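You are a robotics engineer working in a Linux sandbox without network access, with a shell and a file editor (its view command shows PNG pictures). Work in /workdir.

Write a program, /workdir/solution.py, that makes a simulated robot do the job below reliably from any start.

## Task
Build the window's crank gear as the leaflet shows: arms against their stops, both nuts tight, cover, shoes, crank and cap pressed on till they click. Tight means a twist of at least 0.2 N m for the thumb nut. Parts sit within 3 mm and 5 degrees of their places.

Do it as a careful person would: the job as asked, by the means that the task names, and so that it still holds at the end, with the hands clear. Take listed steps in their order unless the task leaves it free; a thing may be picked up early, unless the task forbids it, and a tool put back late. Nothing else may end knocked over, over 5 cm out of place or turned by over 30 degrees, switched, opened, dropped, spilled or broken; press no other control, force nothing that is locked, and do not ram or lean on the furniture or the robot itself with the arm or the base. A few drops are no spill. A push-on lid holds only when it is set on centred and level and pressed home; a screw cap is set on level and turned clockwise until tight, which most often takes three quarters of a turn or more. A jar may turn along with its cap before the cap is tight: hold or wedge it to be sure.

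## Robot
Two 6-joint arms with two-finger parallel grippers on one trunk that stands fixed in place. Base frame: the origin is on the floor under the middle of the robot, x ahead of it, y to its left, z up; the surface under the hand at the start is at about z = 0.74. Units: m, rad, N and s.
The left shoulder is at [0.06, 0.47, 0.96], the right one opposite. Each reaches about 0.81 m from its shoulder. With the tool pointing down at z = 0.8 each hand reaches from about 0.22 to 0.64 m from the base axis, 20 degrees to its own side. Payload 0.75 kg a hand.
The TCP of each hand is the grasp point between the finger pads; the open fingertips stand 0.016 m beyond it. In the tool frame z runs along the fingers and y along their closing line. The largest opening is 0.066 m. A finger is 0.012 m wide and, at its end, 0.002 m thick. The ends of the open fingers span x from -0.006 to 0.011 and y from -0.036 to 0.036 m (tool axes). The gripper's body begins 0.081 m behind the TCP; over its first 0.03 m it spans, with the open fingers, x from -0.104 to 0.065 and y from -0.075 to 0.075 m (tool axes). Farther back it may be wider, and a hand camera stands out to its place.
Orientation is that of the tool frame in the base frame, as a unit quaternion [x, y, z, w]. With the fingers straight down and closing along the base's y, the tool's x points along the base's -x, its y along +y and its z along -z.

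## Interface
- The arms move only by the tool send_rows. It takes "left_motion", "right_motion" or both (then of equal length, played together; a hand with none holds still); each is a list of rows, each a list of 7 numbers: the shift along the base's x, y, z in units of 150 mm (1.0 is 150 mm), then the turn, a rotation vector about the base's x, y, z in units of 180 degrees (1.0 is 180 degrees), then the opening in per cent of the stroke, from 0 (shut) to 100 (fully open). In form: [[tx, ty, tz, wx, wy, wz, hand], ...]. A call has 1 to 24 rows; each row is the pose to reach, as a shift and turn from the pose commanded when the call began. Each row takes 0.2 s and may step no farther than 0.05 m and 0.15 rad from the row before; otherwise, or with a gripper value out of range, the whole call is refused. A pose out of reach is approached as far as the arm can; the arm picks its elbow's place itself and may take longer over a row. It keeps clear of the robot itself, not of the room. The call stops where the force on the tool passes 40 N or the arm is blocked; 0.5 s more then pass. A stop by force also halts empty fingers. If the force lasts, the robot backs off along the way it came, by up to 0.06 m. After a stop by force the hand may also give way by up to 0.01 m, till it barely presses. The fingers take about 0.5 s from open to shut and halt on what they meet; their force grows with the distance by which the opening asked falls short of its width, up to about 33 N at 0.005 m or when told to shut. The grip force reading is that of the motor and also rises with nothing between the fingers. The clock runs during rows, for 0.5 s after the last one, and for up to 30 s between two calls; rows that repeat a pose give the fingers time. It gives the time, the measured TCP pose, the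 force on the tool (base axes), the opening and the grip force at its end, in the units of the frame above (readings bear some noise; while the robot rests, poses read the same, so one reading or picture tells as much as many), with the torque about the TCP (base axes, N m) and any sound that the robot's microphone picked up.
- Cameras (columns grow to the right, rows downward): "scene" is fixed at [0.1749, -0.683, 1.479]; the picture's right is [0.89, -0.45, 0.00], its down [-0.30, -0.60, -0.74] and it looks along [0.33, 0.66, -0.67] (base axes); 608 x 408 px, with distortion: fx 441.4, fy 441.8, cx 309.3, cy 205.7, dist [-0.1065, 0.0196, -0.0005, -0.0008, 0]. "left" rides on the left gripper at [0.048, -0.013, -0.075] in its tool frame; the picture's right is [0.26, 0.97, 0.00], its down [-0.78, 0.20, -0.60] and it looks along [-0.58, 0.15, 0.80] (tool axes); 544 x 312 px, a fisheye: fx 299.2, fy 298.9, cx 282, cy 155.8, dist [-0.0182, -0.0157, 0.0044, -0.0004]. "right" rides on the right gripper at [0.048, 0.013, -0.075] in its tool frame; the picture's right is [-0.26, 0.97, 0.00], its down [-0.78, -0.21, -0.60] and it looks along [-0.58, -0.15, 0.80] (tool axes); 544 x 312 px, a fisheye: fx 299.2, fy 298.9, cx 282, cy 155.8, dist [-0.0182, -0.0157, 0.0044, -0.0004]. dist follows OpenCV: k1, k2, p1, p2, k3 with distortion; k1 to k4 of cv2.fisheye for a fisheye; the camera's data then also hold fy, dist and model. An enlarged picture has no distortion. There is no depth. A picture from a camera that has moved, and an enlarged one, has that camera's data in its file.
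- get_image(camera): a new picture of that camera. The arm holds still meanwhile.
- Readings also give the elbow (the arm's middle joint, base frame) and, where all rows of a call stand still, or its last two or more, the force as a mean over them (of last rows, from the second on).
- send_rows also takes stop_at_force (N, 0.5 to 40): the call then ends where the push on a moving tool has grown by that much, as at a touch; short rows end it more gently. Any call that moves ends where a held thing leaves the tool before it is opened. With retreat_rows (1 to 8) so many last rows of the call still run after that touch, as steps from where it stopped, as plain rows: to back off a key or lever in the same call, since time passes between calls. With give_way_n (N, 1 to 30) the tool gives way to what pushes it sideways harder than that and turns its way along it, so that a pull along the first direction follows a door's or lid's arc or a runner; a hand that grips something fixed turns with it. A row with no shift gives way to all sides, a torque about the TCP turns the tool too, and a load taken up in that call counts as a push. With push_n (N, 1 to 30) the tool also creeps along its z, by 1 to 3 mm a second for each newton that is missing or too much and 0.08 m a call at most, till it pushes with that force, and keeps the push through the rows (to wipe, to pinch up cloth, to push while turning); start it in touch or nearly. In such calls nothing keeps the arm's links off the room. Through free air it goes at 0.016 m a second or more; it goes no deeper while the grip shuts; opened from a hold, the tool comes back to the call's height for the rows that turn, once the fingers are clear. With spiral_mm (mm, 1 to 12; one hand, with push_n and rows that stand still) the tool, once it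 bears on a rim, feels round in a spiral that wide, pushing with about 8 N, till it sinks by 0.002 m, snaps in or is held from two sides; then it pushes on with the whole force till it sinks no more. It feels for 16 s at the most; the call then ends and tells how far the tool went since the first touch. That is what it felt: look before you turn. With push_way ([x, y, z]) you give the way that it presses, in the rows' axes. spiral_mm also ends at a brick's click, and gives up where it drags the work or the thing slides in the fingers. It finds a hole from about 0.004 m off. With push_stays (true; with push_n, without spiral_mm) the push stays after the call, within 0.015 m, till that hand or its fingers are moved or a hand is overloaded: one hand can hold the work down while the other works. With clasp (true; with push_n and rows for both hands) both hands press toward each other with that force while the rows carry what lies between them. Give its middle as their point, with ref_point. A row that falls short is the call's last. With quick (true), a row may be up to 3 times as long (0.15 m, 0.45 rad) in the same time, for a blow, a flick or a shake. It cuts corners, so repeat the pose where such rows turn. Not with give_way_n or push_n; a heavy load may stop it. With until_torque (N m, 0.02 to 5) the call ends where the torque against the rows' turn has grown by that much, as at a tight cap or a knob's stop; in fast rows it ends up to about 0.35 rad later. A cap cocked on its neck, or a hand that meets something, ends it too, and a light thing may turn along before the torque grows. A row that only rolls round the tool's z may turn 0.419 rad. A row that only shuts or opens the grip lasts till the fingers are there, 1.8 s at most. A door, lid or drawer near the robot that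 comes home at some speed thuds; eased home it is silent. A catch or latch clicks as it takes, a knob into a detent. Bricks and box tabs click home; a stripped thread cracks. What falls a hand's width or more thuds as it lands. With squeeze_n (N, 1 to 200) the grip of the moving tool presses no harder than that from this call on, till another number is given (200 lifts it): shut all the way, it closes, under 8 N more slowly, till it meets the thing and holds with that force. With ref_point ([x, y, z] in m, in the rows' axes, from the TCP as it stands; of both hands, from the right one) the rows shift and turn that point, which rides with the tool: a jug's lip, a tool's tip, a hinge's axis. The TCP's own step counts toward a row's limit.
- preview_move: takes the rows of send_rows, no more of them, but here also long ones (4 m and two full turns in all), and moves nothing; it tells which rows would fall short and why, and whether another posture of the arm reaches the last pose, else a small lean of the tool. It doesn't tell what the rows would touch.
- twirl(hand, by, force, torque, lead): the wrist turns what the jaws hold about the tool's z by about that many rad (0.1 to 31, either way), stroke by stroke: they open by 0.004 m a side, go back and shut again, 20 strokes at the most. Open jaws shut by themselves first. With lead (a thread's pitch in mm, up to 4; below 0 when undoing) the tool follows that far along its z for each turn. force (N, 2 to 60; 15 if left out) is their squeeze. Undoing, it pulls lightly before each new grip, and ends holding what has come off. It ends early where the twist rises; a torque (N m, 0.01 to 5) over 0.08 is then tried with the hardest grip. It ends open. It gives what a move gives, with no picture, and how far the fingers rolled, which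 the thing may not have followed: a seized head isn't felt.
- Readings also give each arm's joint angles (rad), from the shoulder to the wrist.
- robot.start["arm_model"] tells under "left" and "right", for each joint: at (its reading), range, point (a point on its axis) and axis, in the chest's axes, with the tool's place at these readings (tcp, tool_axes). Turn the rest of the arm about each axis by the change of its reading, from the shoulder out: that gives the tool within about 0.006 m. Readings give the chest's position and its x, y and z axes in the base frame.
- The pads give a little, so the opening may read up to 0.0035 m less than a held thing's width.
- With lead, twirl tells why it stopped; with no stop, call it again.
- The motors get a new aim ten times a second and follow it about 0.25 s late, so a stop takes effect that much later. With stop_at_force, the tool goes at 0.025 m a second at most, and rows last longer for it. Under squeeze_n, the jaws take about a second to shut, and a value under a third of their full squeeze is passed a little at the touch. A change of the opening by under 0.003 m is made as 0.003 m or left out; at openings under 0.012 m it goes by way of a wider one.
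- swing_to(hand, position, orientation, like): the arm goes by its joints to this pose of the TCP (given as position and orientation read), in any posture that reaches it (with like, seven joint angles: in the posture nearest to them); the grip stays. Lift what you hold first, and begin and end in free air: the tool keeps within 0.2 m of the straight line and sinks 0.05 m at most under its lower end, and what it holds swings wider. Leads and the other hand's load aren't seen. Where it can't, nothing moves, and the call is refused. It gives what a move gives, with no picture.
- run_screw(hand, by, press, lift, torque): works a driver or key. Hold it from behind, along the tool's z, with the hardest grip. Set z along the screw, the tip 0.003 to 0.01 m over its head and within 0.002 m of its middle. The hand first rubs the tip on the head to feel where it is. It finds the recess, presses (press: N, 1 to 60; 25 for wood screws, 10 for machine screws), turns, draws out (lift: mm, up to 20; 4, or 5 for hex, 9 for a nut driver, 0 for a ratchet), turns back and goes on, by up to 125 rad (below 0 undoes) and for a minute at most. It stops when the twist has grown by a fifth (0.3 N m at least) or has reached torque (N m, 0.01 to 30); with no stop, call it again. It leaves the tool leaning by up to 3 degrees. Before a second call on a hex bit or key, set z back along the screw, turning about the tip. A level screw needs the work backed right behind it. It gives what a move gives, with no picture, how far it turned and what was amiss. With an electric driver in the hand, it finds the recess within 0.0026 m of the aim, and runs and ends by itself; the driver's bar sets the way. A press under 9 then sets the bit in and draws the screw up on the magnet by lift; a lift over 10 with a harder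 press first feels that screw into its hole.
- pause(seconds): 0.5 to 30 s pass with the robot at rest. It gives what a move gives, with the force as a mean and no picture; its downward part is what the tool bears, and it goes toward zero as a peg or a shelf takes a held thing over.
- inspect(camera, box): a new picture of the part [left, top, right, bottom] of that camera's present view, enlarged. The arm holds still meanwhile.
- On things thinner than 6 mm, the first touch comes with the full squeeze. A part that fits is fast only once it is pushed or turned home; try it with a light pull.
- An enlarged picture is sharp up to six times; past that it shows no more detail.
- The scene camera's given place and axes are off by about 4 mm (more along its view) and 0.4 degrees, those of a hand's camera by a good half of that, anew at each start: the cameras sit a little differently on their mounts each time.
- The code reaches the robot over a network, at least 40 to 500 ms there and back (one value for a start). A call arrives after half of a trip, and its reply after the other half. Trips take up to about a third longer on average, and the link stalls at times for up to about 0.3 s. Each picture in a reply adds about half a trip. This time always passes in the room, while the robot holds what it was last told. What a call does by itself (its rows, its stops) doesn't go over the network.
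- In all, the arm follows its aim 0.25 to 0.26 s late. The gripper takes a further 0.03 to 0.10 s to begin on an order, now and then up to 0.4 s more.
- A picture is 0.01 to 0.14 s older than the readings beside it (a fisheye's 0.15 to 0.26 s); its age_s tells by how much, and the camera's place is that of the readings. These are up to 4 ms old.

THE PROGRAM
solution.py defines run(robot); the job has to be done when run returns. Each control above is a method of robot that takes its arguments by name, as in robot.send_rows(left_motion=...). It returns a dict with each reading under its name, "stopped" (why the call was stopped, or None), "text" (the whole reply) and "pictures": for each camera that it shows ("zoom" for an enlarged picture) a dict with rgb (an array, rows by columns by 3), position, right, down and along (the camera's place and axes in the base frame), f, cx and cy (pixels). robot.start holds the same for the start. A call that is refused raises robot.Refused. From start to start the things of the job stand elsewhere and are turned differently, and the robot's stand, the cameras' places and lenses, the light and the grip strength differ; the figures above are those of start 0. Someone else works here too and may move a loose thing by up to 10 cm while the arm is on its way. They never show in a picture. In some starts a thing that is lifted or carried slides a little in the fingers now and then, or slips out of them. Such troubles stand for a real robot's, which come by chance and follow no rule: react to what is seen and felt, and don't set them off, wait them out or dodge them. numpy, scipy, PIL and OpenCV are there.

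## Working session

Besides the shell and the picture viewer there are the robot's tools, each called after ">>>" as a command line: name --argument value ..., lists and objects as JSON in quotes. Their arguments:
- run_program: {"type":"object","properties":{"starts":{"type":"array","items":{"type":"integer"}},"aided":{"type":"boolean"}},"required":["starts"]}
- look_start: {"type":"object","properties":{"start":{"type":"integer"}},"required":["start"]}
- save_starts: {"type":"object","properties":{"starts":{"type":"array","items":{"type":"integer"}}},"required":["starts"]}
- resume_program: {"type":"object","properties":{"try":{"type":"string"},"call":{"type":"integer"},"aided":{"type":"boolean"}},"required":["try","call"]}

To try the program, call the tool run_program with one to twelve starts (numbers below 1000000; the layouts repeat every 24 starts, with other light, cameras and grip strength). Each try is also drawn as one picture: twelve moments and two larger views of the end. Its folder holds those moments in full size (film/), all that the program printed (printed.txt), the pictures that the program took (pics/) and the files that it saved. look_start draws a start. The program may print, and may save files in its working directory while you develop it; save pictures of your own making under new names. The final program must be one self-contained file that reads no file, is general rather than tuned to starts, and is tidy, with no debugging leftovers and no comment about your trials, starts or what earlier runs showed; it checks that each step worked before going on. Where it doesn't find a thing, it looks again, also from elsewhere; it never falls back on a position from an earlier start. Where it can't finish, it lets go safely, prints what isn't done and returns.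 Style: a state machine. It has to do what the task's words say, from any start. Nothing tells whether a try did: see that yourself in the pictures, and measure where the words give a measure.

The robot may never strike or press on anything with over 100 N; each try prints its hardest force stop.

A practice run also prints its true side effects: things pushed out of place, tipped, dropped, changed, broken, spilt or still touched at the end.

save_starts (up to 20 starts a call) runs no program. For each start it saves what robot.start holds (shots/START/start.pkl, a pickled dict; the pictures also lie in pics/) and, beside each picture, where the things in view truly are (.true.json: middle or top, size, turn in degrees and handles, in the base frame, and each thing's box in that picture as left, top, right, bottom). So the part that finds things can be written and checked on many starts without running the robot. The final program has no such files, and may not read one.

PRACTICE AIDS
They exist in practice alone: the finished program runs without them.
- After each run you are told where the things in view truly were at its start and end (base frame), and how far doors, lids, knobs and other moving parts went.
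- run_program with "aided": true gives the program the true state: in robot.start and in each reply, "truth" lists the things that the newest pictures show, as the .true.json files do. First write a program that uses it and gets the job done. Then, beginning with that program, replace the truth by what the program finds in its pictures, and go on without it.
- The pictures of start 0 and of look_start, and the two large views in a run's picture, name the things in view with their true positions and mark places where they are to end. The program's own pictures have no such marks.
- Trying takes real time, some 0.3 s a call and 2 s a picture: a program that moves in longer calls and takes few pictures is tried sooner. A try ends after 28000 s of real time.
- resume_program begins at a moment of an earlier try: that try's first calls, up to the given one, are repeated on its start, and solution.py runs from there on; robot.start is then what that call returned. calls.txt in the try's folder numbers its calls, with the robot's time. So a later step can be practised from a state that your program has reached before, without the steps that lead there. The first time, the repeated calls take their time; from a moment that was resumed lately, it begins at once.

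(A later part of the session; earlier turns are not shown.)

```bash
cd /workdir && cat src/f_arm.py src/e_fit.py
```

```text
# ---------------------------------------------------------------- the arms

UPPER_ARM, FOREARM, HAND = np.array([0.05955, 0, 0.3]), 0.3, 0.2
LOWEST = np.array([-1.5, -1.2, 0.38, -1.9, 0.3, -2.9])
HIGHEST = np.array([1.5, 1.2, 2.55, 1.9, 2.12, 2.9])
DOWN = np.diag([-1.0, 1, -1])
STROKE = 0.066
TOE = np.array([3, 0, 15]) * MM         # where the line through the pads' contacts leaves the fingertips
SAG = np.array([0, -27, -10, 0, -6, 0]) * 1e-3          # rad by which a joint rests off its aim at full reach
SLACK = np.array([5, 13.5, 7.5, 3, 3, 3]) * 1e-3        # rad by which a moving joint trails its aim
STIFFNESS = np.array([43, 265, 227, 10, 37, 10])        # N m per rad
CRUISE = TABLE + 0.115
BODY_FRONT, BODY_TOP = 0.187, 0.94


def chain(q):
    """The tool's frame as seen from the shoulder, with the joints' axes and a point on each."""
    upper = rot_z(q[0]) @ rot_y(q[1])
    fore = upper @ rot_y(q[2])
    rolled = fore @ rot_z(q[3])
    tool = rolled @ rot_y(q[4]) @ rot_z(q[5])
    elbow = upper @ UPPER_ARM
    wrist = elbow + FOREARM * fore[:, 2]
    axes = np.array([UP, upper[:, 1], upper[:, 1], fore[:, 2], rolled[:, 1], tool[:, 2]])
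    return frame(wrist + HAND * tool[:, 2], tool), axes, np.array([0 * UP, 0 * UP, elbow, wrist, wrist, wrist])


def jacobian(q, point=None):
    tool, axes, points = chain(q)
    return np.r_[np.cross(axes, (tool[:3, 3] if point is None else point) - points).T, axes.T]


def unchain(T):
    """The joint angles for tool frames seen from the shoulder; the arm is stretched where they are too far."""
    x, y, z = np.moveaxis(T[..., :3, 3] - HAND * T[..., :3, 2], -1, 0)
    upper, crook = norm(UPPER_ARM), np.arctan2(UPPER_ARM[0], UPPER_ARM[2])
    bend = np.arccos(np.clip((x * x + y * y + z * z - upper ** 2 - FOREARM ** 2) / (2 * upper * FOREARM), -1, 1))
    waist = np.arctan2(y, x)
    pitch = np.arctan2(np.hypot(x, y), z) - np.arctan2(FOREARM * np.sin(bend), upper + FOREARM * np.cos(bend)) + bend
    M = Rotation.from_euler("ZY", np.stack([waist, pitch], -1).reshape(-1, 2)).as_matrix()
    M = np.swapaxes(M, 1, 2).reshape(T[..., :3, :3].shape) @ T[..., :3, :3]
    return np.stack([waist, pitch - bend - crook, bend + crook, np.arctan2(M[..., 1, 2], M[..., 0, 2]),
                     np.arccos(np.clip(M[..., 2, 2], -1, 1)), np.arctan2(M[..., 2, 1], -M[..., 2, 0])], -1)


def weight_on(q):
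    """The arm's own weight on each joint, as a share of that at full reach."""
    tool, axes, points = chain(q)
    arms = [(1.0, 0.6 * points[2], 2), (0.75, (points[2] + points[3]) / 2, 3), (0.85, points[3] + 0.07 * tool[:3, 2], 5)]
    torque = sum(mass * (np.cross(place - points, -UP) * axes).sum(1) * (np.arange(6) < n) for mass, place, n in arms)
    return torque / [1, 1.04, 0.4, 0.06, 0.06, 1]


def usable(q):
    return ((q >= LOWEST) & (q <= HIGHEST)).all(-1)


def heading_of(tool):
    return np.arctan2(-tool[0, 1], tool[1, 1])


def near_body(points):
    return ((points[..., 0] < BODY_FRONT) & (points[..., 2] < BODY_TOP)).any(-1)


def attitude(heading, lean):
    """Tool axes that close level and across the heading, with the fingers leaning along it."""
    return rot_z(heading) @ rot_y(-lean) @ DOWN


class Setback(Exception):
    """A step did not go as planned."""


class Arm:
    """One arm with its readings, its aim, and what the pictures have shown of its errors."""

    # joint offsets, bending under the arm's weight, the shoulder's place and the camera's place on the hand
    ERRORS = np.r_[0.015, 0.018, 0.018, 0.05, 0.04, 0.05, 0.008, 0.008, 0.008,
                   [0.006] * 3, [0.007] * 3, [0.003] * 3, [0.004] * 3]
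    DRIFT = np.r_[[0.0006] * 3, [0.0016] * 3, [0] * 3, [0.0003] * 3, [0] * 9]

    def __init__(self, robot, side):
        self.robot, self.side, self.outward = robot, side, 1 if side == "left" else -1
        self.signs = np.array([-1, 1, 1, -1, 1, -1]) if side == "left" else np.ones(6)
        start = robot.start
        self.shoulder = frame(np.round(np.add(start["chest position"], start["arm_model"][side]["point"][1]), 3))
        self.errors, self.doubt = np.zeros(len(self.ERRORS)), spreads(*self.ERRORS)
        self.aim, self.plan, self.lead, self.bias = None, None, np.zeros(6), np.zeros(6)
        self.opening, self.load = STROKE, np.empty((0, 3))
        self.read(start)
        self.mount = inverse(self.shoulder @ chain(self.q)[0]) @ View(start["pictures"][side]).pose

    def read(self, reply):
        """Takes the joint angles from a reply, made finer by the tool's place."""
        def own(name):
            return np.array(reply[f"{self.side}_{name}"], float)

        q = np.delete(own("joint angles"), 2) * self.signs
        rest = own("position") - (self.shoulder @ chain(q)[0])[:3, 3]
        J = jacobian(q)[:3]
        self.q = q + J.T @ np.linalg.solve(J @ J.T + 0.01 * np.eye(3), rest)
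        self.width, self.force, self.torque = own("gripper_width"), own("contact_force"), own("wrist_torque")
        self.reply = reply

    def bends(self, q, errors):
        bends = errors[:6].copy()
        bends[[1, 2, 4]] += errors[6:9] * weight_on(q)[[1, 2, 4]]
        return bends

    def tool(self, q=None, errors=None):
        """Where the tool truly is at these joint readings."""
        q, errors = self.q if q is None else q, self.errors if errors is None else errors
        return nudged(self.shoulder, errors[9:15]) @ chain(q + self.bends(q, errors))[0]

    def eye(self, errors=None):
        """The hand camera's frame in the tool's."""
        return nudged(self.mount, (self.errors if errors is None else errors)[15:])

    def joints(self, tool):
        """The joint readings at which the tool truly has this pose (or these poses)."""
        q = unchain(inverse(nudged(self.shoulder, self.errors[9:15])) @ tool)
        return q - (self.bends(q - self.errors[:6], self.errors) if q.ndim == 1 else self.errors[:6])

    def sight(self, view, shape, pose=None, others=()):
        """Learns the arm's errors from where a known shape shows: at a pose in the room, or else on the hand."""
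        def seen(errors):
            anchor = self.tool(view.q) if pose is None else self.tool(view.q, errors)
            return gap(view.pose @ inverse(anchor @ self.eye(errors)) @ frame(pivot), frame(pivot))

        view.pose = self.tool(view.q) @ self.eye()
        pivot = view.pose[:3, 3]
        J = np.array([seen(self.errors + 1e-6 * e) for e in np.eye(len(self.errors))]).T / 1e-6
        doubt = self.doubt if pose is None else self.doubt + spreads(*self.DRIFT)
        prior = J @ doubt @ J.T + (spreads(*[4e-4] * 6) if pose is None else spreads(*[1e-5] * 6))
        fit = locate([view], shape, self.tool(view.q) if pose is None else pose, prior, others, pivot)
        if fit.score > 0.55 and fit.count > 25:
            gain = doubt @ J.T @ np.linalg.inv(prior)
            self.errors = self.errors + gain @ fit.twist
            self.doubt = doubt + gain @ (fit.doubt - prior) @ gain.T
            view.pose = self.tool(view.q) @ self.eye()
            return fit
        return None

    def picture(self, box=None):
        if box is None:
            view = View(self.robot.get_image(camera=self.side)["pictures"][self.side])
        else:
            view = View(self.robot.inspect(camera=self.side, box=box)["pictures"]["zoom"])
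        self.q = view.q = unchain(inverse(self.shoulder) @ view.pose @ inverse(self.mount))
        view.pose = self.tool() @ self.eye()
        view.blockers = [(finger_shape(self.width), inverse(self.eye()))]
        return view

    def wake(self):
        """Gives the arm an aim that is known."""
        aim = self.q + SAG * weight_on(self.q)
        tool = self.shoulder @ chain(aim)[0]
        self.aim, self.plan, self.lead, self.bias = aim, self.q, np.zeros(6), np.zeros(6)
        self.read(self.robot.swing_to(hand=self.side, position=tool[:3, 3].tolist(),
                                      orientation=Rotation.from_matrix(tool[:3, :3]).as_quat().tolist(),
                                      like=np.insert(aim * self.signs, 2, 0).tolist()))

    def send(self, aims, opening=None, **options):
        """Plays joint aims as rows. False where a stop ended them early."""
        self.opening = self.opening if opening is None else float(np.clip(opening, 0, STROKE))
        for first in range(0, len(aims), 24):
            before, batch = chain(self.aim)[0], aims[first:first + 24]
            rows = [[*(gap(chain(aim)[0], before) / np.repeat([0.15, np.pi], 3)).tolist(), 100 * self.opening / STROKE]
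                    for aim in batch]
            self.read(self.robot.send_rows(**{f"{self.side}_motion": rows}, **options))
            self.aim = np.array(batch[-1])
            if self.reply["stopped"] or "out of reach" in self.reply["text"]:
                self.wake()
                return False
        return True

    def follow(self, path, opening=None, stride=0.044, push=np.zeros(6), **options):
        """Goes through joint readings; each joint's aim leads by its sag, by its friction and by a wrench to exert."""
        aims = [self.aim]
        for q in path:
            self.lead, self.plan = np.clip(self.lead + 10 * (q - self.plan), -SLACK, SLACK), q
            aims.append(q + SAG * weight_on(q) + self.lead + self.bias)
        if push.any():
            aims[-1] = aims[-1] + jacobian(self.plan, carry(chain(self.plan)[0], TOE)).T @ push / STIFFNESS
        if not self.send(paced(aims, stride), opening, **options):
            return False
        if np.abs(self.q - self.plan).max() > 0.25:
            self.wake()
            return False
        return True

    def grip(self, opening):
        return self.send([self.aim] * 2, opening)

    def line(self, start, goal):
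        """Joint readings along the straight way between two poses of the tool, as far as it can be gone."""
        twist = gap(goal, start)
        count = 1 + int(max(norm(twist[:3]) / 0.003, norm(twist[3:]) / 0.03))
        path = (self.joints(nudged(start, twist * k / count)) for k in range(1, count + 1))
        return list(itertools.takewhile(usable, path))

    def glide(self, goal, **options):
        return self.follow(self.line(self.tool(self.plan), goal), **options)

    def extent(self, q):
        """Points on the hand and its load."""
        return carry(self.tool(q), np.vstack([hand_points(STROKE), self.load]))

    def lowest(self, q):
        return self.extent(q)[:, 2].min()

    def travel(self, goal, opening=None, ground=None):
        """Goes straight up, over the ground's heights or over everything, and straight down to these joint readings."""
        def between(a, b):
            return np.linspace(a, b, 2 + int(np.abs(a - b).max() / 0.04))

        def way_up(q):
            return [q, *self.line(self.tool(q), raised(self.tool(q), max(0, level - self.lowest(q))))]

        def lifted(q):
            while self.lowest(q) < level - 0.002:
                q = q - [0, 0.004, 0, 0, 0, 0]
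            return q

        level, self.bias = CRUISE, np.zeros(6)
        if ground:
            level = max((ground(X) - X[:, 2]).max() + X[:, 2].min() for X in map(self.extent, between(self.plan, goal)))
        up, down = way_up(self.plan), way_up(goal)[::-1]
        if not self.follow([*up, *map(lifted, between(up[-1], down[0])), *down], opening):
            raise Setback(f"the {self.side} arm was stopped on its way")

    def park(self):
        self.travel(np.array([1.4 * self.outward, -0.3, 1.95, 0, 1.3, 0]))

    def funnel(self, goal):
        """The way down to a pose, by height, on which every joint keeps turning one way and so lands evenly."""
        end = self.joints(goal)
        rates = (self.joints(raised(goal, 0.005)) - end) / 0.005
        rates += np.array([0, 0.5, -1, 0, 0.5, 0]) * max(0, rates[2] + 1.5)
        least = np.array([0.25, 0, 0, 0.7, 0.7, 0.7])
        choices = np.where(np.abs(rates) < least, least * list(itertools.product((1, -1), repeat=6)), rates)
        rates = choices[norm((choices - rates) @ jacobian(end).T * [1, 1, 0.3, 0.03, 0.03, 0.03]).argmin()]
        return lambda height: end + rates * height

    def land(self, goal, top=0.012):
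        """Comes down the funnel to a pose, making up on the way for what the joints fall short."""
        way = self.funnel(goal)
        self.glide(self.tool(way(top + 0.004)), stride=0.012)
        for height, gain in ((0.6 * top, 0.6), (0.25 * top, 0.4), (0, 0)):
            self.follow(np.linspace(self.plan, way(height), 6)[1:], stride=0.004)
            self.bias += gain * np.clip(self.plan - self.q, -0.012, 0.012)
        return gap(self.tool(), goal)

    def ease(self):
        """Stops pushing, wherever the arm has got to."""
        self.plan, self.lead, self.bias = self.q, np.zeros(6), np.zeros(6)
        self.follow([self.q])


def paced(aims, stride):
    """Rows along the joint aims that start and end gently and are at most a stride long."""
    corners = np.array(aims)
    dense = np.vstack([np.linspace(a, b, 2 + int(np.abs(b - a).max() / 0.1))[:-1] for a, b in zip(corners, corners[1:])]
                      + [corners[-1]])
    tools = [chain(q)[0] for q in dense]
    steps = np.array([gap(b, a) for a, b in zip(tools, tools[1:])])
    cost = np.max([norm(steps[:, :3]) / stride, norm(steps[:, 3:]) / min(0.13, 12 * stride),
                   np.abs(np.diff(dense, axis=0)).max(1) / 0.2], 0)
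    along = np.r_[0, np.cumsum(cost + 1e-9)]
    speeds = np.r_[0.5, np.ones(int(np.ceil(max(0, along[-1] - 1.3)))), 0.6, 0.2]
    marks = np.r_[np.cumsum(speeds) / speeds.sum(), 1] * along[-1]
    return np.stack([np.interp(marks, along, dense[:, j]) for j in range(6)], 1)


class Fit:
    """Where a shape was seen: pose, twist from the guess, its covariance, and the share of edges found."""

    def __init__(self, pose, twist, doubt, score, count):
        self.pose, self.twist, self.doubt, self.score, self.count = pose, twist[:6], doubt[:6, :6], score, count
        self.swell = twist[6]  # dev


def spreads(*sigmas):
    return np.diag(np.square(sigmas))


def refine(views, shape, guess, doubt, others=(), pivot=None, widths=(4, 2.5, 1.6, 1.1, 1), twist=np.zeros(6)):
    """Moves the shape, by a twist about the pivot with this covariance, until its edges lie on the pictures'.

    The shape may also swell a little, so that its apparent size says little about its distance."""
    pivot = frame(carry(guess, shape.middle) if pivot is None else pivot)
    firmness, twist = np.linalg.inv(block_diag(doubt, (0.3 * MM / shape.radius) ** 2)), np.r_[twist, 0]
    for width in widths:
        moved = nudged(pivot, twist[:6])
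        pose, found = moved @ inverse(pivot) @ guess, []
        for view in views:
            P, T = view.outline(shape, pose, others)
            if len(P) > 8:
                P = P + twist[6] * (P - shape.middle)
                X = carry(pose, P)
                pixels, normals = view.trace(inverse(view.pose) @ pose, P, T)
                G = (((view.project(X + 1e-5 * np.eye(3)[:, None]) - pixels) * normals).sum(-1) / 1e-5).T
                slopes = np.c_[G, np.cross(X - moved[:3, 3], G), (G * (X - carry(pose, shape.middle))).sum(1)]
                found.append((slopes, *view.steps(pixels, normals, 2.5 * width)))
        if not found:
            return Fit(guess, np.zeros(7), doubt, 0, 0)
        A, offsets, strengths = (np.vstack(f) for f in zip(*found))
        step, trust = np.zeros(7), min(1, 80 * len(found) / len(A)) / (0.6 * width) ** 2
        for _ in range(4):
            rest, weight = match_steps(offsets, strengths, A @ step, width)
            H = A.T @ (A * weight[:, None]) * trust + firmness
            step += np.linalg.solve(H, A.T @ (rest * weight) * trust - firmness @ (twist + step))
        twist = twist + step
    return Fit(nudged(pivot, twist[:6]) @ inverse(pivot) @ guess, twist, np.linalg.inv(H), weight.mean(), len(A))


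def grain_of(image, blur):
    """Which way the edges of a picture run: doubled angles as vectors, at most 1 long."""
    soft = cv2.GaussianBlur(image, (0, 0), blur)
    gx, gy = cv2.Sobel(soft, -1, 1, 0) / 8, cv2.Sobel(soft, -1, 0, 1) / 8
    a, b, c = (gx * gx).mean(2), (gx * gy).mean(2), (gy * gy).mean(2)
    faint = (cv2.GaussianBlur(soft.mean(2), (0, 0), 4) + 12) * 0.08 / blur ** 1.5
    return np.dstack([a - c, 2 * b]) / (a + c + faint)[..., None]


def doubled(normals):
    return np.stack([normals[..., 0] ** 2 - normals[..., 1] ** 2, 2 * normals[..., 0] * normals[..., 1]], -1)


def hunt(view, shape, guess, doubt, others, pivot):
    """The twists about the pivot, out to three times the doubt, at which the shape's edges lie best on the picture's."""
    P, T = view.outline(shape, guess, others, 120)
    if len(P) < 12:
        return []
    X, root = carry(guess, P) - pivot, np.linalg.cholesky(doubt)
    pixels, normals = view.trace(inverse(view.pose) @ guess, P, T)
    moves = np.array([(view.project(pivot + X + 1e-3 * (t[:3] + np.cross(t[3:], X))) - pixels).ravel() for t in root.T])
    ways, sizes, _ = np.linalg.svd(moves * 1e3 / np.sqrt(len(P)), full_matrices=False)
    cell = 2.5
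    while np.prod(2 * (3 * sizes / cell).astype(int) + 1) > 25000:
        cell *= 1.1
    ticks = [np.arange(-int(3 * s / cell), int(3 * s / cell) + 1) * cell / s for s in np.maximum(sizes, 1e-6)]
    grid = np.stack(np.meshgrid(*ticks), -1).reshape(-1, 6)
    grid = grid[norm(grid) < 3.3]
    twists = grid @ (root @ ways).T
    pixels = view.project(pivot + twists[:, None, :3] + X @ Rotation.from_rotvec(-twists[:, 3:]).as_matrix())
    grain = sample(grain_of(view.tones, 0.5 * cell), pixels)
    score = ((grain * doubled(normals)).sum(-1) * view.shows(pixels)).mean(1) - 0.003 * norm(grid) ** 2
    best = []
    while len(best) < 4 and score.max() > 0:
        best.append(np.argmax(score))
        score[norm((grid - grid[best[-1]]) * sizes) < 2.1 * cell] = 0
    return [(twists[i], cell) for i in best]


def locate(views, shape, guess, doubt, others=(), pivot=None):
    """The best fit of the shape to the views within the doubt about its guessed pose."""
    pivot = carry(guess, shape.middle) if pivot is None else pivot
    fits = [refine(views, shape, guess, doubt, others, pivot, [*(w for w in (9, 6, 4, 2.5) if w < 1.5 * cell), 1.6, 1.1, 1], twist)
            for twist, cell in hunt(views[-1], shape, guess, doubt, others, pivot) or [(np.zeros(6), 3)]]
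    return max(fits, key=lambda f: f.score - 0.002 * f.twist @ np.linalg.solve(doubt, f.twist))


def peaks(score, size):
    """Flat indices of the local maxima, best first."""
    score = score.astype(np.float32)
    tops = np.flatnonzero(score >= cv2.dilate(score, np.ones((size, size))))
    return tops[np.argsort(-score.ravel()[tops])]
```

```bash
cd /workdir && cat src/j_handling.py src/k_job.py
```

```text
# ---------------------------------------------------------------- taking and placing

class Search:
    """Where a hole may be, along and across the tool's heading, after the tries that missed it."""

    def __init__(self):
        ticks = np.arange(-5, 5.1, 0.25) * MM
        self.spots = np.stack(np.meshgrid(ticks, ticks), -1).reshape(-1, 2)
        self.chances = (1 + norm(self.spots / [0.7 * MM, 0.4 * MM]) ** 2 / 4) ** -3

    def miss(self, track):
        track = np.vstack([np.linspace(a, b, 6) for a, b in zip(track, track[1:] + track[-1:])])
        self.chances *= 1 - 0.8 * np.exp(-(norm(self.spots[:, None] - track).min(1) / (0.55 * MM)) ** 4)

    def best(self):
        return self.spots[cv2.GaussianBlur(self.chances.reshape(41, 41), (0, 0), 3, sigmaY=2).argmax()]


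class Handler(Cell):
    """Takes parts up and puts them down, by the eye in the hand."""

    def __init__(self, robot):
        super().__init__(robot)
        self.part, self.grasp, self.seen = None, None, None

    @property
    def held(self):
        """The held part's pose in the tool's frame."""
        return self.busy.eye() @ self.seen

    def carried(self, q=None):
        return self.busy.tool(q) @ self.held

    def tool_for(self, pose):
        return pose @ inverse(self.held)

    def others(self, *without):
        return [self.jig.body, *self.bodies(*without)]

    def spot(self, part):
        """Looks at a loose part from above. False if it is not where it was."""
        arm, kind = self.busy, part.kind
        q = self.viewpoint(arm, part.middle, 0.2 + 0.6 * kind.shape.radius)
        if q is None:
            return True
        arm.travel(q, STROKE)
        view = arm.picture()
        guesses = [part.pose]
        if kind in (COVER, PLATE):
            guesses.append(part.pose @ frame(kind.shape.middle * [2, 2, 0], rot_z(np.pi)))
        doubt = level_doubt(0.005, 0.001, 0.004, 0.06 if kind.period else 1e-4)
        fit = max((locate([view], kind.shape, guess, doubt, self.others(part)) for guess in guesses), key=lambda f: f.score)
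        misfit = colour_misfit(colour_of([view], Part(kind, fit.pose)), kind.colour)
        note("spot", view, [(kind, fit.pose)], score=fit.score, twist=fit.twist, misfit=misfit, flip=abs(gap(fit.pose, part.pose)[5]) > 1)  # dev
        if fit.score < 0.5 or misfit > 4:
            return False
        part.pose = fit.pose
        return True

    def take(self, part, move):
        """Closes the fingers on a part that lies where it was spotted, and lifts it."""
        arm, grasp, kind = move.arm, move.grasp, part.kind
        views, doubt = [], level_doubt(0.002, 0.0015, 0.005, 0.02 if kind.period else 1e-4)

        def look():
            views.append(arm.picture())
            fit = locate(views, kind.shape, move.start, doubt, self.others(part))
            note("take", views[-1], [(kind, fit.pose)], score=fit.score, twist=fit.twist, swell=fit.swell)  # dev
            if fit.score < 0.45:
                raise Setback(f"the {kind.name} is not under the hand")
            return fit.pose

        tool = move.start @ grasp.pose
        clear = carry(move.start, kind.shape.cloud)[:, 2].max() - carry(tool, grasp.points)[:, 2].min() + 0.008
        arm.travel(arm.joints(raised(tool, clear + 0.015) @ frame([0, 0, -0.025])), grasp.opening)
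        arm.glide(raised(look() @ grasp.pose, clear), stride=0.015)
        pose = look()
        for leeway in (1, 1, 1.2, 1.5, 2):
            arm.land(pose @ grasp.pose)
            pose = look()
            miss = gap(arm.tool(), pose @ grasp.pose)[:3] @ rot_z(heading_of(tool))
            note("landed", miss=miss)  # dev
            if (np.abs(miss) < leeway * grasp.leeway).all():
                break
        else:
            raise Setback(f"the fingers do not get round the {kind.name}")
        arm.grip(0)
        note("closed", width=arm.width, want=grasp.width, moved=gap(arm.tool(), arm.tool(views[-1].q)))  # dev
        if not -4.5 * MM < arm.width - grasp.width < 1.5 * MM:
            raise Setback(f"the fingers missed the {kind.name}")
        tool = arm.tool()
        pose = frame(tool[:3, 1] * (inverse(grasp.pose) - inverse(tool) @ pose)[1, 3]) @ pose
        self.part, self.grasp, self.seen = part, grasp, inverse(tool @ arm.eye()) @ pose
        arm.load = carry(self.held, thinned(kind.shape.cloud, 200))
        arm.glide(raised(tool, 0.02), stride=0.01)
        self.study(arm.picture(), fresh=True)

    def study(self, view, fresh=False):
        """Finds how the part sits in the fingers: just after the grasp, or anew if it has slid."""
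        kind, guess = self.part.kind, view.pose @ self.seen
        if self.busy.width < self.grasp.width - 5 * MM:
            raise Setback(f"the {kind.name} slipped out of the fingers")
        doubt = spreads(*[0.0005] * 3, 0.012, 0.012, 0.015 if kind.period else 1e-4)
        pivot = carry(self.busy.tool(view.q), TOE)
        fit = locate([view], kind.shape, guess, doubt if fresh else doubt / 50, pivot=pivot)
        slid = locate([view], kind.shape, guess, 25 * doubt, pivot=pivot)
        note("study", view, [(kind, fit.pose)], score=fit.score, twist=fit.twist if fresh else None, lscore=slid.score, SLID=slid.twist if slid.score > fit.score + 0.12 else None, width=self.busy.width)  # dev
        if slid.score > fit.score + 0.12:
            self.seen = inverse(view.pose) @ slid.pose
        elif fresh:
            self.seen = inverse(view.pose) @ fit.pose
        self.part.pose = view.pose @ self.seen

    def bearings(self):
        """Takes a picture at the jig, for the arm's errors and for the part in the hand."""
        arm = self.busy
        view = arm.picture()
        if self.part:
            self.part.pose = view.pose @ self.seen
        fit = arm.sight(view, *self.jig.body, self.bodies())
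        note("sight", view, [(JIG, self.jig.pose)], **(dict(score=fit.score, twist=fit.twist, count=fit.count) if fit else {}))  # dev
        if self.part:
            self.study(view)
        return view

    def entry(self, seat, views):
        """How far the part's way in lies to the side of its seat, where it goes onto a loose part."""
        if not seat.guide:
            return np.zeros(3)
        guide, point = seat.guide[0].part, np.array(seat.guide[1]) * MM
        doubt = spreads(3e-4, 3e-4, 3e-4, 0.003, 0.003, 0.015) if guide.kind is LEVER else spreads(3e-4, 3e-4, 3e-4, 0.02, 0.02, 0.03)
        pivot = guide.pose[:3, 3] - UP * (0.05 if guide.kind is CRANK else 0)
        fit = locate(views, guide.kind.shape, guide.pose, doubt, self.others(guide), pivot)
        aside = carry(fit.pose, point) - (carry(self.jig.pose, [*BORE, 0] * np.array(MM)) if seat.kind is COVER else (self.jig.pose @ seat.pose)[:3, 3])
        note("guide", views[-1], [(guide.kind, fit.pose)], score=fit.score, twist=fit.twist, count=fit.count, aside=aside)  # dev
        return aside * [1, 1, 0] if fit.score > 0.4 else np.zeros(3)

    def descend(self, goal, depth):
        """Lowers the held part along the upright through a pose until it is held up. Gives its height over the pose."""
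        arm, before = self.busy, np.inf
        while True:
            planned, height = (self.carried(q)[2, 3] - goal[2, 3] for q in (arm.plan, arm.q))
            note("down", planned=planned, off=np.r_[(self.carried()[:3, 3] - goal[:3, 3]) @ rot_z(heading_of(arm.tool())), gap(self.carried(), goal)[3:]], force=arm.force)  # dev
            if height - planned > (3.5 * MM if before - height < 1.2 * MM else 7 * MM) or planned < depth + 0.3 * MM:
                return height
            before = height
            arm.glide(self.tool_for(raised(goal, max(planned - 3.5 * MM, depth))), stride=0.003)

    def peck(self, goal, gate, search):
        """Sets the part on the rim just short of the likeliest spot and slides it across. True if it sinks in."""
        arm, turn = self.busy, rot_z(heading_of(self.tool_for(goal)))
        spot, track = search.best(), []
        arm.land(self.tool_for(frame(turn @ [spot[0] - 0.5 * MM, spot[1], gate + 1 * MM]) @ goal), 0.008)
        for ahead, below in np.array([(-0.5, 2.5), (0, 4.5), (1.5, 5), (3, 5), (4.5, 5)]) * MM:
            track.append((self.carried()[:3, 3] - goal[:3, 3]) @ turn)
            arm.glide(self.tool_for(frame(turn @ [spot[0] + ahead, spot[1], gate - below]) @ goal), stride=0.002)
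            place = (self.carried()[:3, 3] - goal[:3, 3]) @ turn
            note("peck", spot=spot, was=track[-1] - [0, 0, gate], now=place - [0, 0, gate], force=arm.force)  # dev
            if place[2] < gate - 2.2 * MM:
                return True
            if place[0] > spot[0] + 1.5 * MM:
                break
        search.miss([p[:2] for p in (*track, place)])
        return False

    def insert(self, seat, goal):
        """Brings the held part down onto its seat, feeling for the hole where it is held up."""
        arm, kind = self.busy, seat.kind
        over = max(seat.mouth, 43 * MM if kind in (PLATE, COVER) else 0)
        arm.travel(arm.joints(self.tool_for(raised(goal, over + 0.026))), ground=self.terrain(self.part).ground)
        views = [self.bearings()]
        arm.glide(self.tool_for(raised(goal, over + 0.013)), stride=0.015)
        views.append(self.bearings())
        if over > seat.mouth:
            arm.glide(self.tool_for(raised(goal, seat.mouth + 0.013)), stride=0.005)
            views.append(self.bearings())
        entry = frame(self.entry(seat, views)) @ goal
        goal = entry if kind in (SHOE, CRANK, CAP) else goal
        search, gate = Search(), seat.mouth
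        for _ in range(10):
            if self.peck(entry, gate, search):
                here = self.carried()
                height = self.descend(goal if kind in (COLLAR, COVER) else frame([*here[:2, 3], goal[2, 3]], goal[:3, :3]), seat.drop - 6 * MM)
                if height < seat.drop + 2.5 * MM or kind in (NUT, SHOE, COVER, CRANK, CAP):
                    self.bearings()  # dev
                    return goal
                if height < gate - 4 * MM:
                    search, gate, entry = Search(), height, goal
            self.bearings()
        raise Setback(f"the {kind.name} does not go in")

    def let_go(self):
        arm, part = self.busy, self.part
        part.pose = self.carried()
        arm.ease()
        arm.grip(self.grasp.release)
        self.part, arm.load = None, np.empty((0, 3))
        clear = carry(part.pose, part.kind.shape.cloud)[:, 2].max() - arm.lowest(arm.q) + 0.008
        arm.glide(raised(arm.tool(), clear), stride=0.01)

    def set_down(self, goal):
        arm, part = self.busy, self.part
        arm.travel(arm.joints(self.tool_for(raised(goal, 0.018))), ground=self.terrain(part).ground)
        self.study(arm.picture())
        arm.land(self.tool_for(raised(goal, 2 * MM)), 0.008)
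        self.descend(goal, -4 * MM)
        self.let_go()
        part.pose = frame([*part.pose[:2, 3], goal[2, 3]], goal[:3, :3])

    def press(self, goal):
        """Pushes the held part straight down, harder and harder, until it clicks."""
        arm = self.busy
        for force in (8, 14, 20, 26, 32):
            arm.plan, arm.bias = arm.joints(self.tool_for(frame(self.carried()[:3, 3], goal[:3, :3]))), np.zeros(6)
            arm.follow([arm.plan], stride=0.003, push=np.array([0, 0, -force, 0, 0, 0.0]))
            note("press", want=force, off=gap(self.carried(), goal), force=arm.force, text=extra(arm.reply))  # dev
            if "click" in arm.reply["text"]:
                return True
        return False

    def to_stop(self, goal):
        """Swings the held toothed arm about its pivot against its stop pin."""
        here = self.carried()
        way = -np.sign((inverse(self.jig.pose) @ goal)[0, 3])
        self.busy.ease()
        self.busy.glide(self.tool_for(frame(here[:3, 3], rot_z(way * np.radians(2.2)) @ goal[:3, :3])), stride=0.001)
        note("stop", off=gap(self.carried(), goal))  # dev

    def screw(self, goal):
        arm = self.busy
        grasp = inverse(self.held)
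        headings = np.radians(np.arange(-60, 61, 5))
        tools = np.array([self.carried() @ frame(axes=rot_z(a)) @ grasp for a in headings])
        good = headings[strain(arm.joints(tools)) + self.terrain(self.part).crowding(self.grasp.points @ np.swapaxes(tools[:, :3, :3], 1, 2) + tools[:, None, :3, 3]) < 8]
        note("range", lo=float(good.min()), hi=float(good.max()))
        now, total, base = 0, 0, frame(self.carried()[:3, 3], goal[:3, :3])
        arm.ease()
        for stroke in range(14):
            while now > good.min() + 0.01:
                step = min(0.2, now - good.min())
                now, total = now - step, total + step
                arm.glide(raised(base, -1.5 * MM) @ frame(axes=rot_z(now)) @ grasp, stride=0.004)
                twist = (arm.aim - arm.q)[5] * STIFFNESS[5]
                note("turn", total=float(total), off=gap(self.carried(), goal)[:3], twist=float(twist), tq=arm.torque * 1., lag=arm.plan - arm.q, text=extra(arm.reply))
                if abs(twist) > 0.33:
                    return
            base[2, 3] = self.carried()[2, 3]
            arm.ease()
            arm.grip(self.grasp.release)
            now = good.max()
            arm.follow([arm.joints(base @ frame(axes=rot_z(a)) @ grasp) for a in np.linspace(good.min(), now, 20)], stride=0.01)
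            arm.land(base @ frame(axes=rot_z(now)) @ grasp, 0.004)
            arm.grip(0)
            self.bearings()


# ---------------------------------------------------------------- the job

class Job(Handler):
    """The state machine: each state does one thing and returns the next."""

    def __init__(self, robot):
        super().__init__(robot)
        self.steps, self.seat, self.chosen, self.moves, self.goal = leaflet(), None, None, None, None
        self.setbacks = 0

    def run(self):
        state = self.begin
        while state:
            checkpoint(self, state)  # dev
            try:
                state = state()
            except Setback as trouble:
                print(trouble)
                note("SETBACK", text=str(trouble))  # dev
                self.setbacks += 1
                state = self.recover if self.setbacks < 4 else None

    def begin(self):
        self.wake()
        return self.survey

    def survey(self):
        self.rest()
        plan = self.overview()
        if not self.jig:
            self.find_jig(plan)
        self.find_parts(plan)
        note("survey", n=len(self.parts))  # dev
        return self.choose

    def choose(self):
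        seats = next((seats for step in self.steps if (seats := [s for s in step if not s.part])), None)
        if not seats:
            return self.finish
        self.seat = seats[0]
        loose = [p for p in self.parts if p.kind is self.seat.kind and not p.seat]
        if not loose:
            raise Setback(f"no {self.seat.kind.name} is to be seen")
        routes = [route(self.arms, part, self.seat, self.terrain(part)) for part in loose]
        best = np.argmin([price for _, price in routes])
        self.chosen, self.moves = loose[best], routes[best][0]
        return self.look

    def look(self):
        self.engage(self.moves[0].arm)
        if not self.spot(self.chosen):
            self.parts.remove(self.chosen)
            return self.survey
        self.moves, price = route(self.arms, self.chosen, self.seat, self.terrain(self.chosen))
        note("=====", kind=self.seat.kind.name, moves=[(m.arm.side, round(float(m.price), 1)) for m in self.moves], lean=float(np.degrees(np.arccos(-self.moves[0].grasp.pose[2, 2]))))  # dev
        if price > NEVER:
            raise Setback(f"there is no way to take the {self.seat.kind.name} to its place")
        return self.fetch if self.moves[0].arm is self.busy else self.look

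    def fetch(self):
        self.take(self.chosen, self.moves[0])
        return self.hand_on if len(self.moves) > 1 else self.fit

    def hand_on(self):
        self.set_down(self.moves[0].goal)
        return self.choose

    def fit(self):
        self.goal = self.insert(self.seat, raised(self.moves[0].goal, -self.seat.drop))
        return self.fasten

    def fasten(self):
        kind = self.seat.kind
        if kind is LEVER:
            self.to_stop(self.goal)
        elif kind is NUT:
            self.screw(self.goal)
        elif kind in (SHOE, COVER, CRANK, CAP):
            self.press(self.goal)
        self.let_go()
        return self.check

    def check(self):
        part, kind = self.chosen, self.seat.kind
        part.pose = self.goal
        view = self.bearings()
        doubt = spreads(0.0004, 0.0004, 0.002, 0.015, 0.015, 0.03 if kind.period else 1e-4)
        fit = locate([view], kind.shape, self.goal, doubt, self.others(part), self.goal[:3, 3])
        note("check", view, [(kind, fit.pose)], score=fit.score, twist=fit.twist)  # dev
        part.seat, self.seat.part = self.seat, part
        if kind is LEVER:
            part.pose = frame(self.goal[:3, 3], rot_z(yaw_of(fit.pose)))
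        return self.choose

    def recover(self):
        if self.part:
            self.let_go()
        if self.busy:
            self.busy.grip(min(STROKE, self.busy.width + 0.01))
        if self.chosen in self.parts and not self.chosen.seat:
            self.parts.remove(self.chosen)
        return self.survey

    def finish(self):
        self.rest()


def run(robot):
    robot = Rec(robot)  # dev
    return devrun(robot)  # dev
    Job(robot).run()
```

```bash
cd /workdir && cat dev/rec.py dev/mk.py dev/see.py dev/t_route.py dev/lib.py
```

```text
import pickle, time, traceback, os
LOG = []
def strip(r):
    r = dict(r)
    if r.get('pictures'): r['pictures'] = {k: {a: b for a, b in p.items() if a != 'rgb'} for k, p in r['pictures'].items()}
    return r
class Rec:
    n = 0; pics = 0; clock = 0
    def __init__(s, robot): s.robot = robot; s.start = robot.start; s.Refused = robot.Refused; LOG.append(('start', {}, strip(robot.start), 0))
    def __getattr__(s, n):
        f = getattr(s.robot, n)
        def g(**kw):
            r = f(**kw); Rec.n += 1; LOG.append((n, kw, strip(r), Rec.n)); Rec.clock = r.get('clock', Rec.clock)
            if n!='preview_move' and n not in ('get_image','inspect') and (r.get('stopped') or extra(r)): note('event', stopped=r.get('stopped'), text=extra(r))
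            return r
        return g
_vi = View.__init__
def _vinit(s, p): _vi(s, p); s.call = Rec.n
View.__init__ = _vinit
def fmt(v):
    if isinstance(v, np.ndarray): return '[' + ' '.join(f'{x:.1f}' for x in v.ravel() * (1e3 if np.abs(v).max(initial=0) < .5 else 1)) + ']'
    if isinstance(v, float): return f'{v*1e3:.1f}m' if abs(v) < .1 else f'{v:.2f}'
    return str(v)
def note(tag, view=None, items=(), **kw):
    line = f'{Rec.n} {Rec.clock:.0f}s {tag} ' + ' '.join(f'{k}={fmt(v)}' for k, v in kw.items() if v is not None)
    with open('notes.txt', 'a') as f: f.write(line + '\n')
    if view is not None: kw.update(call=view.call, cam=view.pose.copy(), q=getattr(view, 'q', None), items=[(k.name, p.copy()) for k, p in items], blockers=[T for _, T in view.blockers])
    LOG.append(('note', kw, tag, Rec.n))
def save(): pickle.dump(LOG, open('log.pkl', 'wb'))
def extra(r): return [l for l in r['text'].splitlines() if not l.startswith(('left_','right_','clock','chest','left joints','right joints'))] or None
def checkpoint(job, state):
    if state.__name__ in ('choose','fit','fasten'):
        KS = KINDS + [JIG]; seats = [s for st in job.steps for s in st]
        def P(p): return None if p is None else (KS.index(p.kind), p.pose, p.merit, seats.index(p.seat) if p.seat else None)
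        d = dict(state=state.__name__, jig=P(job.jig), parts=[P(p) for p in job.parts], busy=job.arms.index(job.busy) if job.busy else None, trained=[job.arms.index(a) for a in job.trained],
                 arms=[{k: v for k, v in a.__dict__.items() if k not in ('robot', 'reply')} for a in job.arms], scene=job.robot.start['pictures']['scene'] | {'rgb': np.zeros((408, 608, 3), np.uint8)[:, :, :]} if 0 else None)
        if state.__name__ != 'choose':
            m = job.moves[0]
            d.update(part=job.parts.index(job.part), seat=seats.index(job.seat), seen=job.seen, grasp=grasps_of(job.part.kind).index(job.grasp), move=(m.start, m.goal), goal=job.goal)
        LOG.append(('note', pickle.loads(pickle.dumps(d)), 'state', Rec.n))
        with open('notes.txt', 'a') as f: f.write(f'{Rec.n} @{state.__name__}\n')
RESUME = None
def devrun(robot):
    try:
        if RESUME:
            run, call = RESUME; L = pickle.load(open(f'/workdir/runs/{run}/log.pkl', 'rb')); d = [e[1] for e in L if e[2] == 'state' and e[3] == call][0]
            first = robot.start; robot.start = pickle.load(open(f'/workdir/shots/{int(run.split("start")[1]) }/start.pkl', 'rb')); Rec.n = call
            job = Job(robot); KS = KINDS + [JIG]; seats = [s for st in job.steps for s in st]
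            def P(t):
                p = Part(KS[t[0]], t[1], t[2])
                if t[3] is not None: p.seat = seats[t[3]]; p.seat.part = p
                return p
            job.jig = P(d['jig']); job.parts = [P(t) for t in d['parts']]; job.busy = None if d['busy'] is None else job.arms[d['busy']]; job.trained = {job.arms[i] for i in d['trained']}
            for a, s in zip(job.arms, d['arms']): a.__dict__.update(s)
            if 'part' in d:
                job.part = job.chosen = job.parts[d['part']]; job.seat = seats[d['seat']]; job.seen = d['seen']; job.grasp = grasps_of(job.part.kind)[d['grasp']]; job.goal = d['goal']
                job.moves = [Move(job.busy, job.grasp, *d['move'], 0)]
            job.begin = getattr(job, d['state'])
        else: job = Job(robot)
        job.run()
    except Exception: note('EXC', t=traceback.format_exc()); print(traceback.format_exc()[-500:])
    finally: save()
import sys,glob
"""mk.py [final | resume RUN CALL | extra files]"""
src=''.join(open(f).read() for f in sorted(glob.glob('/workdir/src/*.py'))); a=sys.argv[1:]
if a[:1]==['final']: src=''.join(l for l in src.splitlines(True) if not l.rstrip().endswith('# dev'))
else:
    src+=open('/workdir/dev/rec.py').read()
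    if a[:1]==['resume']: src+=f'RESUME=({a[1]!r},{a[2]})\n'; a=a[3:]
    for f in a: src+=open(f).read()
open('/workdir/solution.py','w').write(src); compile(src,'solution.py','exec'); print(len(src.splitlines()),'lines')
"""see.py RUN call[:tag] ...  -> /tmp/m.png ; options s=scale w=width h=height raw=1 c=cols"""
from lib import *
KN={k.name:k for k in KINDS+[JIG]}
def picfiles(d,L):
    return {e[3]:e for e in L if e[0] in('inspect','get_image') and 'file' in e[2]}
def noteview(d,L,n,P=None):
    P=P or picfiles(d,L); v=logview(d,P[n['call']]); v.pose=n['cam']; v.q=n['q']
    e=P[n['call']]; side=e[1]['camera']
    w=[x[2][side+'_gripper_width'] for x in L if x[0] in('send_rows','swing_to','pause','start') and x[3]<=n['call']][-1] if side!='scene' else 0
    v.blockers=[(finger_shape(w),T) for T in n['blockers']]; v.width=w; return v
if __name__=='__main__':
    o=dict(a.split('=') for a in sys.argv[2:] if '=' in a); d,L=loadlog(sys.argv[1]); P=picfiles(d,L); ims=[]
    s=float(o.get('s',3)); w=int(o.get('w',400)); h=int(o.get('h',330)); c=int(o.get('c',3))
    for a in [a for a in sys.argv[2:] if '=' not in a]:
        call,_,tag=a.partition(':'); N=[e for e in L if e[0]=='note' and e[1].get('call')==int(call) and e[2].startswith(tag)]
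        n=N[0][1]; v=noteview(d,L,n,P); items=[(KN[k].shape,T) for k,T in n['items']]
        mid=carry(items[0][1],items[0][0].middle if 'o' not in o else np.zeros(3)) if items else None
        for it in ([[],items] if o.get('raw')=='2' else [[]] if o.get('raw') else [items]):
            im=draw(v,it,s,(mid,w,h) if w else None); cv2.putText(im,f'{call} {N[0][2]}',(3,14),0,.5,(0,255,255),1); ims.append(im)
    while len(ims)%c: ims.append(ims[0]*0)
    cv2.imwrite('/tmp/m.png',np.vstack([np.hstack(ims[i:i+c]) for i in range(0,len(ims),c)]))
from t_survey import *
def order(c,step):
    best=None
    for seat in step:
        if seat.part is None:
            for p in c.parts:
                if p.kind is seat.kind and p.seat is None:
                    m,pr=route(c.arms,p,seat,c.terrain(p))
                    if best is None or pr<best[0]: best=(pr,seat,p,m)
            return best
for k in map(int,sys.argv[1:]):
    c=cell(k); t0=time.time(); s=''
    for step in leaflet():
        for seat in step:
            b=order(c,[seat])
            if b is None: s+=f' {seat.kind.name[-4:]}:none'; continue
            pr,seat,p,m=b; seat.part=p; p.seat=seat; p.pose=c.jig.pose@seat.pose
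            s+=f' {p.kind.name[-4:]}:'+'>'.join(f'{x.arm.side[0]}{x.price:.0f}' for x in m)
    print(k,c.jig.pose[:2,3].round(2),f'{time.time()-t0:.0f}s',s)
import glob,json,pickle,os,sys,time
ROOT='/workdir'
def source(skip=()): return ''.join(open(f).read() for f in sorted(glob.glob(ROOT+'/src/*.py')) if os.path.basename(f)[0] not in skip)
for _f in sorted(glob.glob(ROOT+'/src/*.py')): exec(compile(open(_f).read(),_f,'exec'))
from mont import mont
def loadview(png):
    d=json.load(open(png[:-4]+'.json')); d['rgb']=cv2.imread(png)[...,::-1]; return View(d)
def draw(view,items,scale=2,crop=None,gamma=0.8):
    im=cv2.resize((255*(view.rgb[...,::-1]/255.)**gamma).astype(np.uint8),None,fx=scale,fy=scale,interpolation=cv2.INTER_CUBIC)
    cols=[(0,0,255),(0,255,0),(255,0,255),(0,255,255),(255,255,0)]
    for k,(s,T) in enumerate(items):
        P,_=view.outline(s,T,[b for b in items if b[1] is not T],3000)
        for u in view.project(carry(T,P)): cv2.circle(im,tuple(int(round(x)) for x in ((u+.5)*scale-.5)*4),2,cols[k%5],-1,shift=2)
    if crop is not None:
        c=(view.project(crop[0])*scale).astype(int); w,h=crop[1:]; im=cv2.getRectSubPix(im,(w,h),(float(c[0]),float(c[1])))
    return im
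np.set_printoptions(precision=2,suppress=True,linewidth=170)
def loadlog(run):
    d=run if run.startswith('/') else glob.glob(f'{ROOT}/runs/{run}')[0]; L=pickle.load(open(d+'/log.pkl','rb'))
    F=sorted((f for f in glob.glob(d+'/pics/*.png') if not os.path.basename(f).startswith('000')),key=lambda f:int(os.path.basename(f).split('_')[0]))
    for e,f in zip([e for e in L if e[0] in('inspect','get_image')],F): e[2]['file']=f
    return d,L
def logview(d,e):
    p=dict(list(e[2]['pictures'].values())[0]); p['rgb']=cv2.imread(e[2]['file'])[...,::-1]; return View(p)
```

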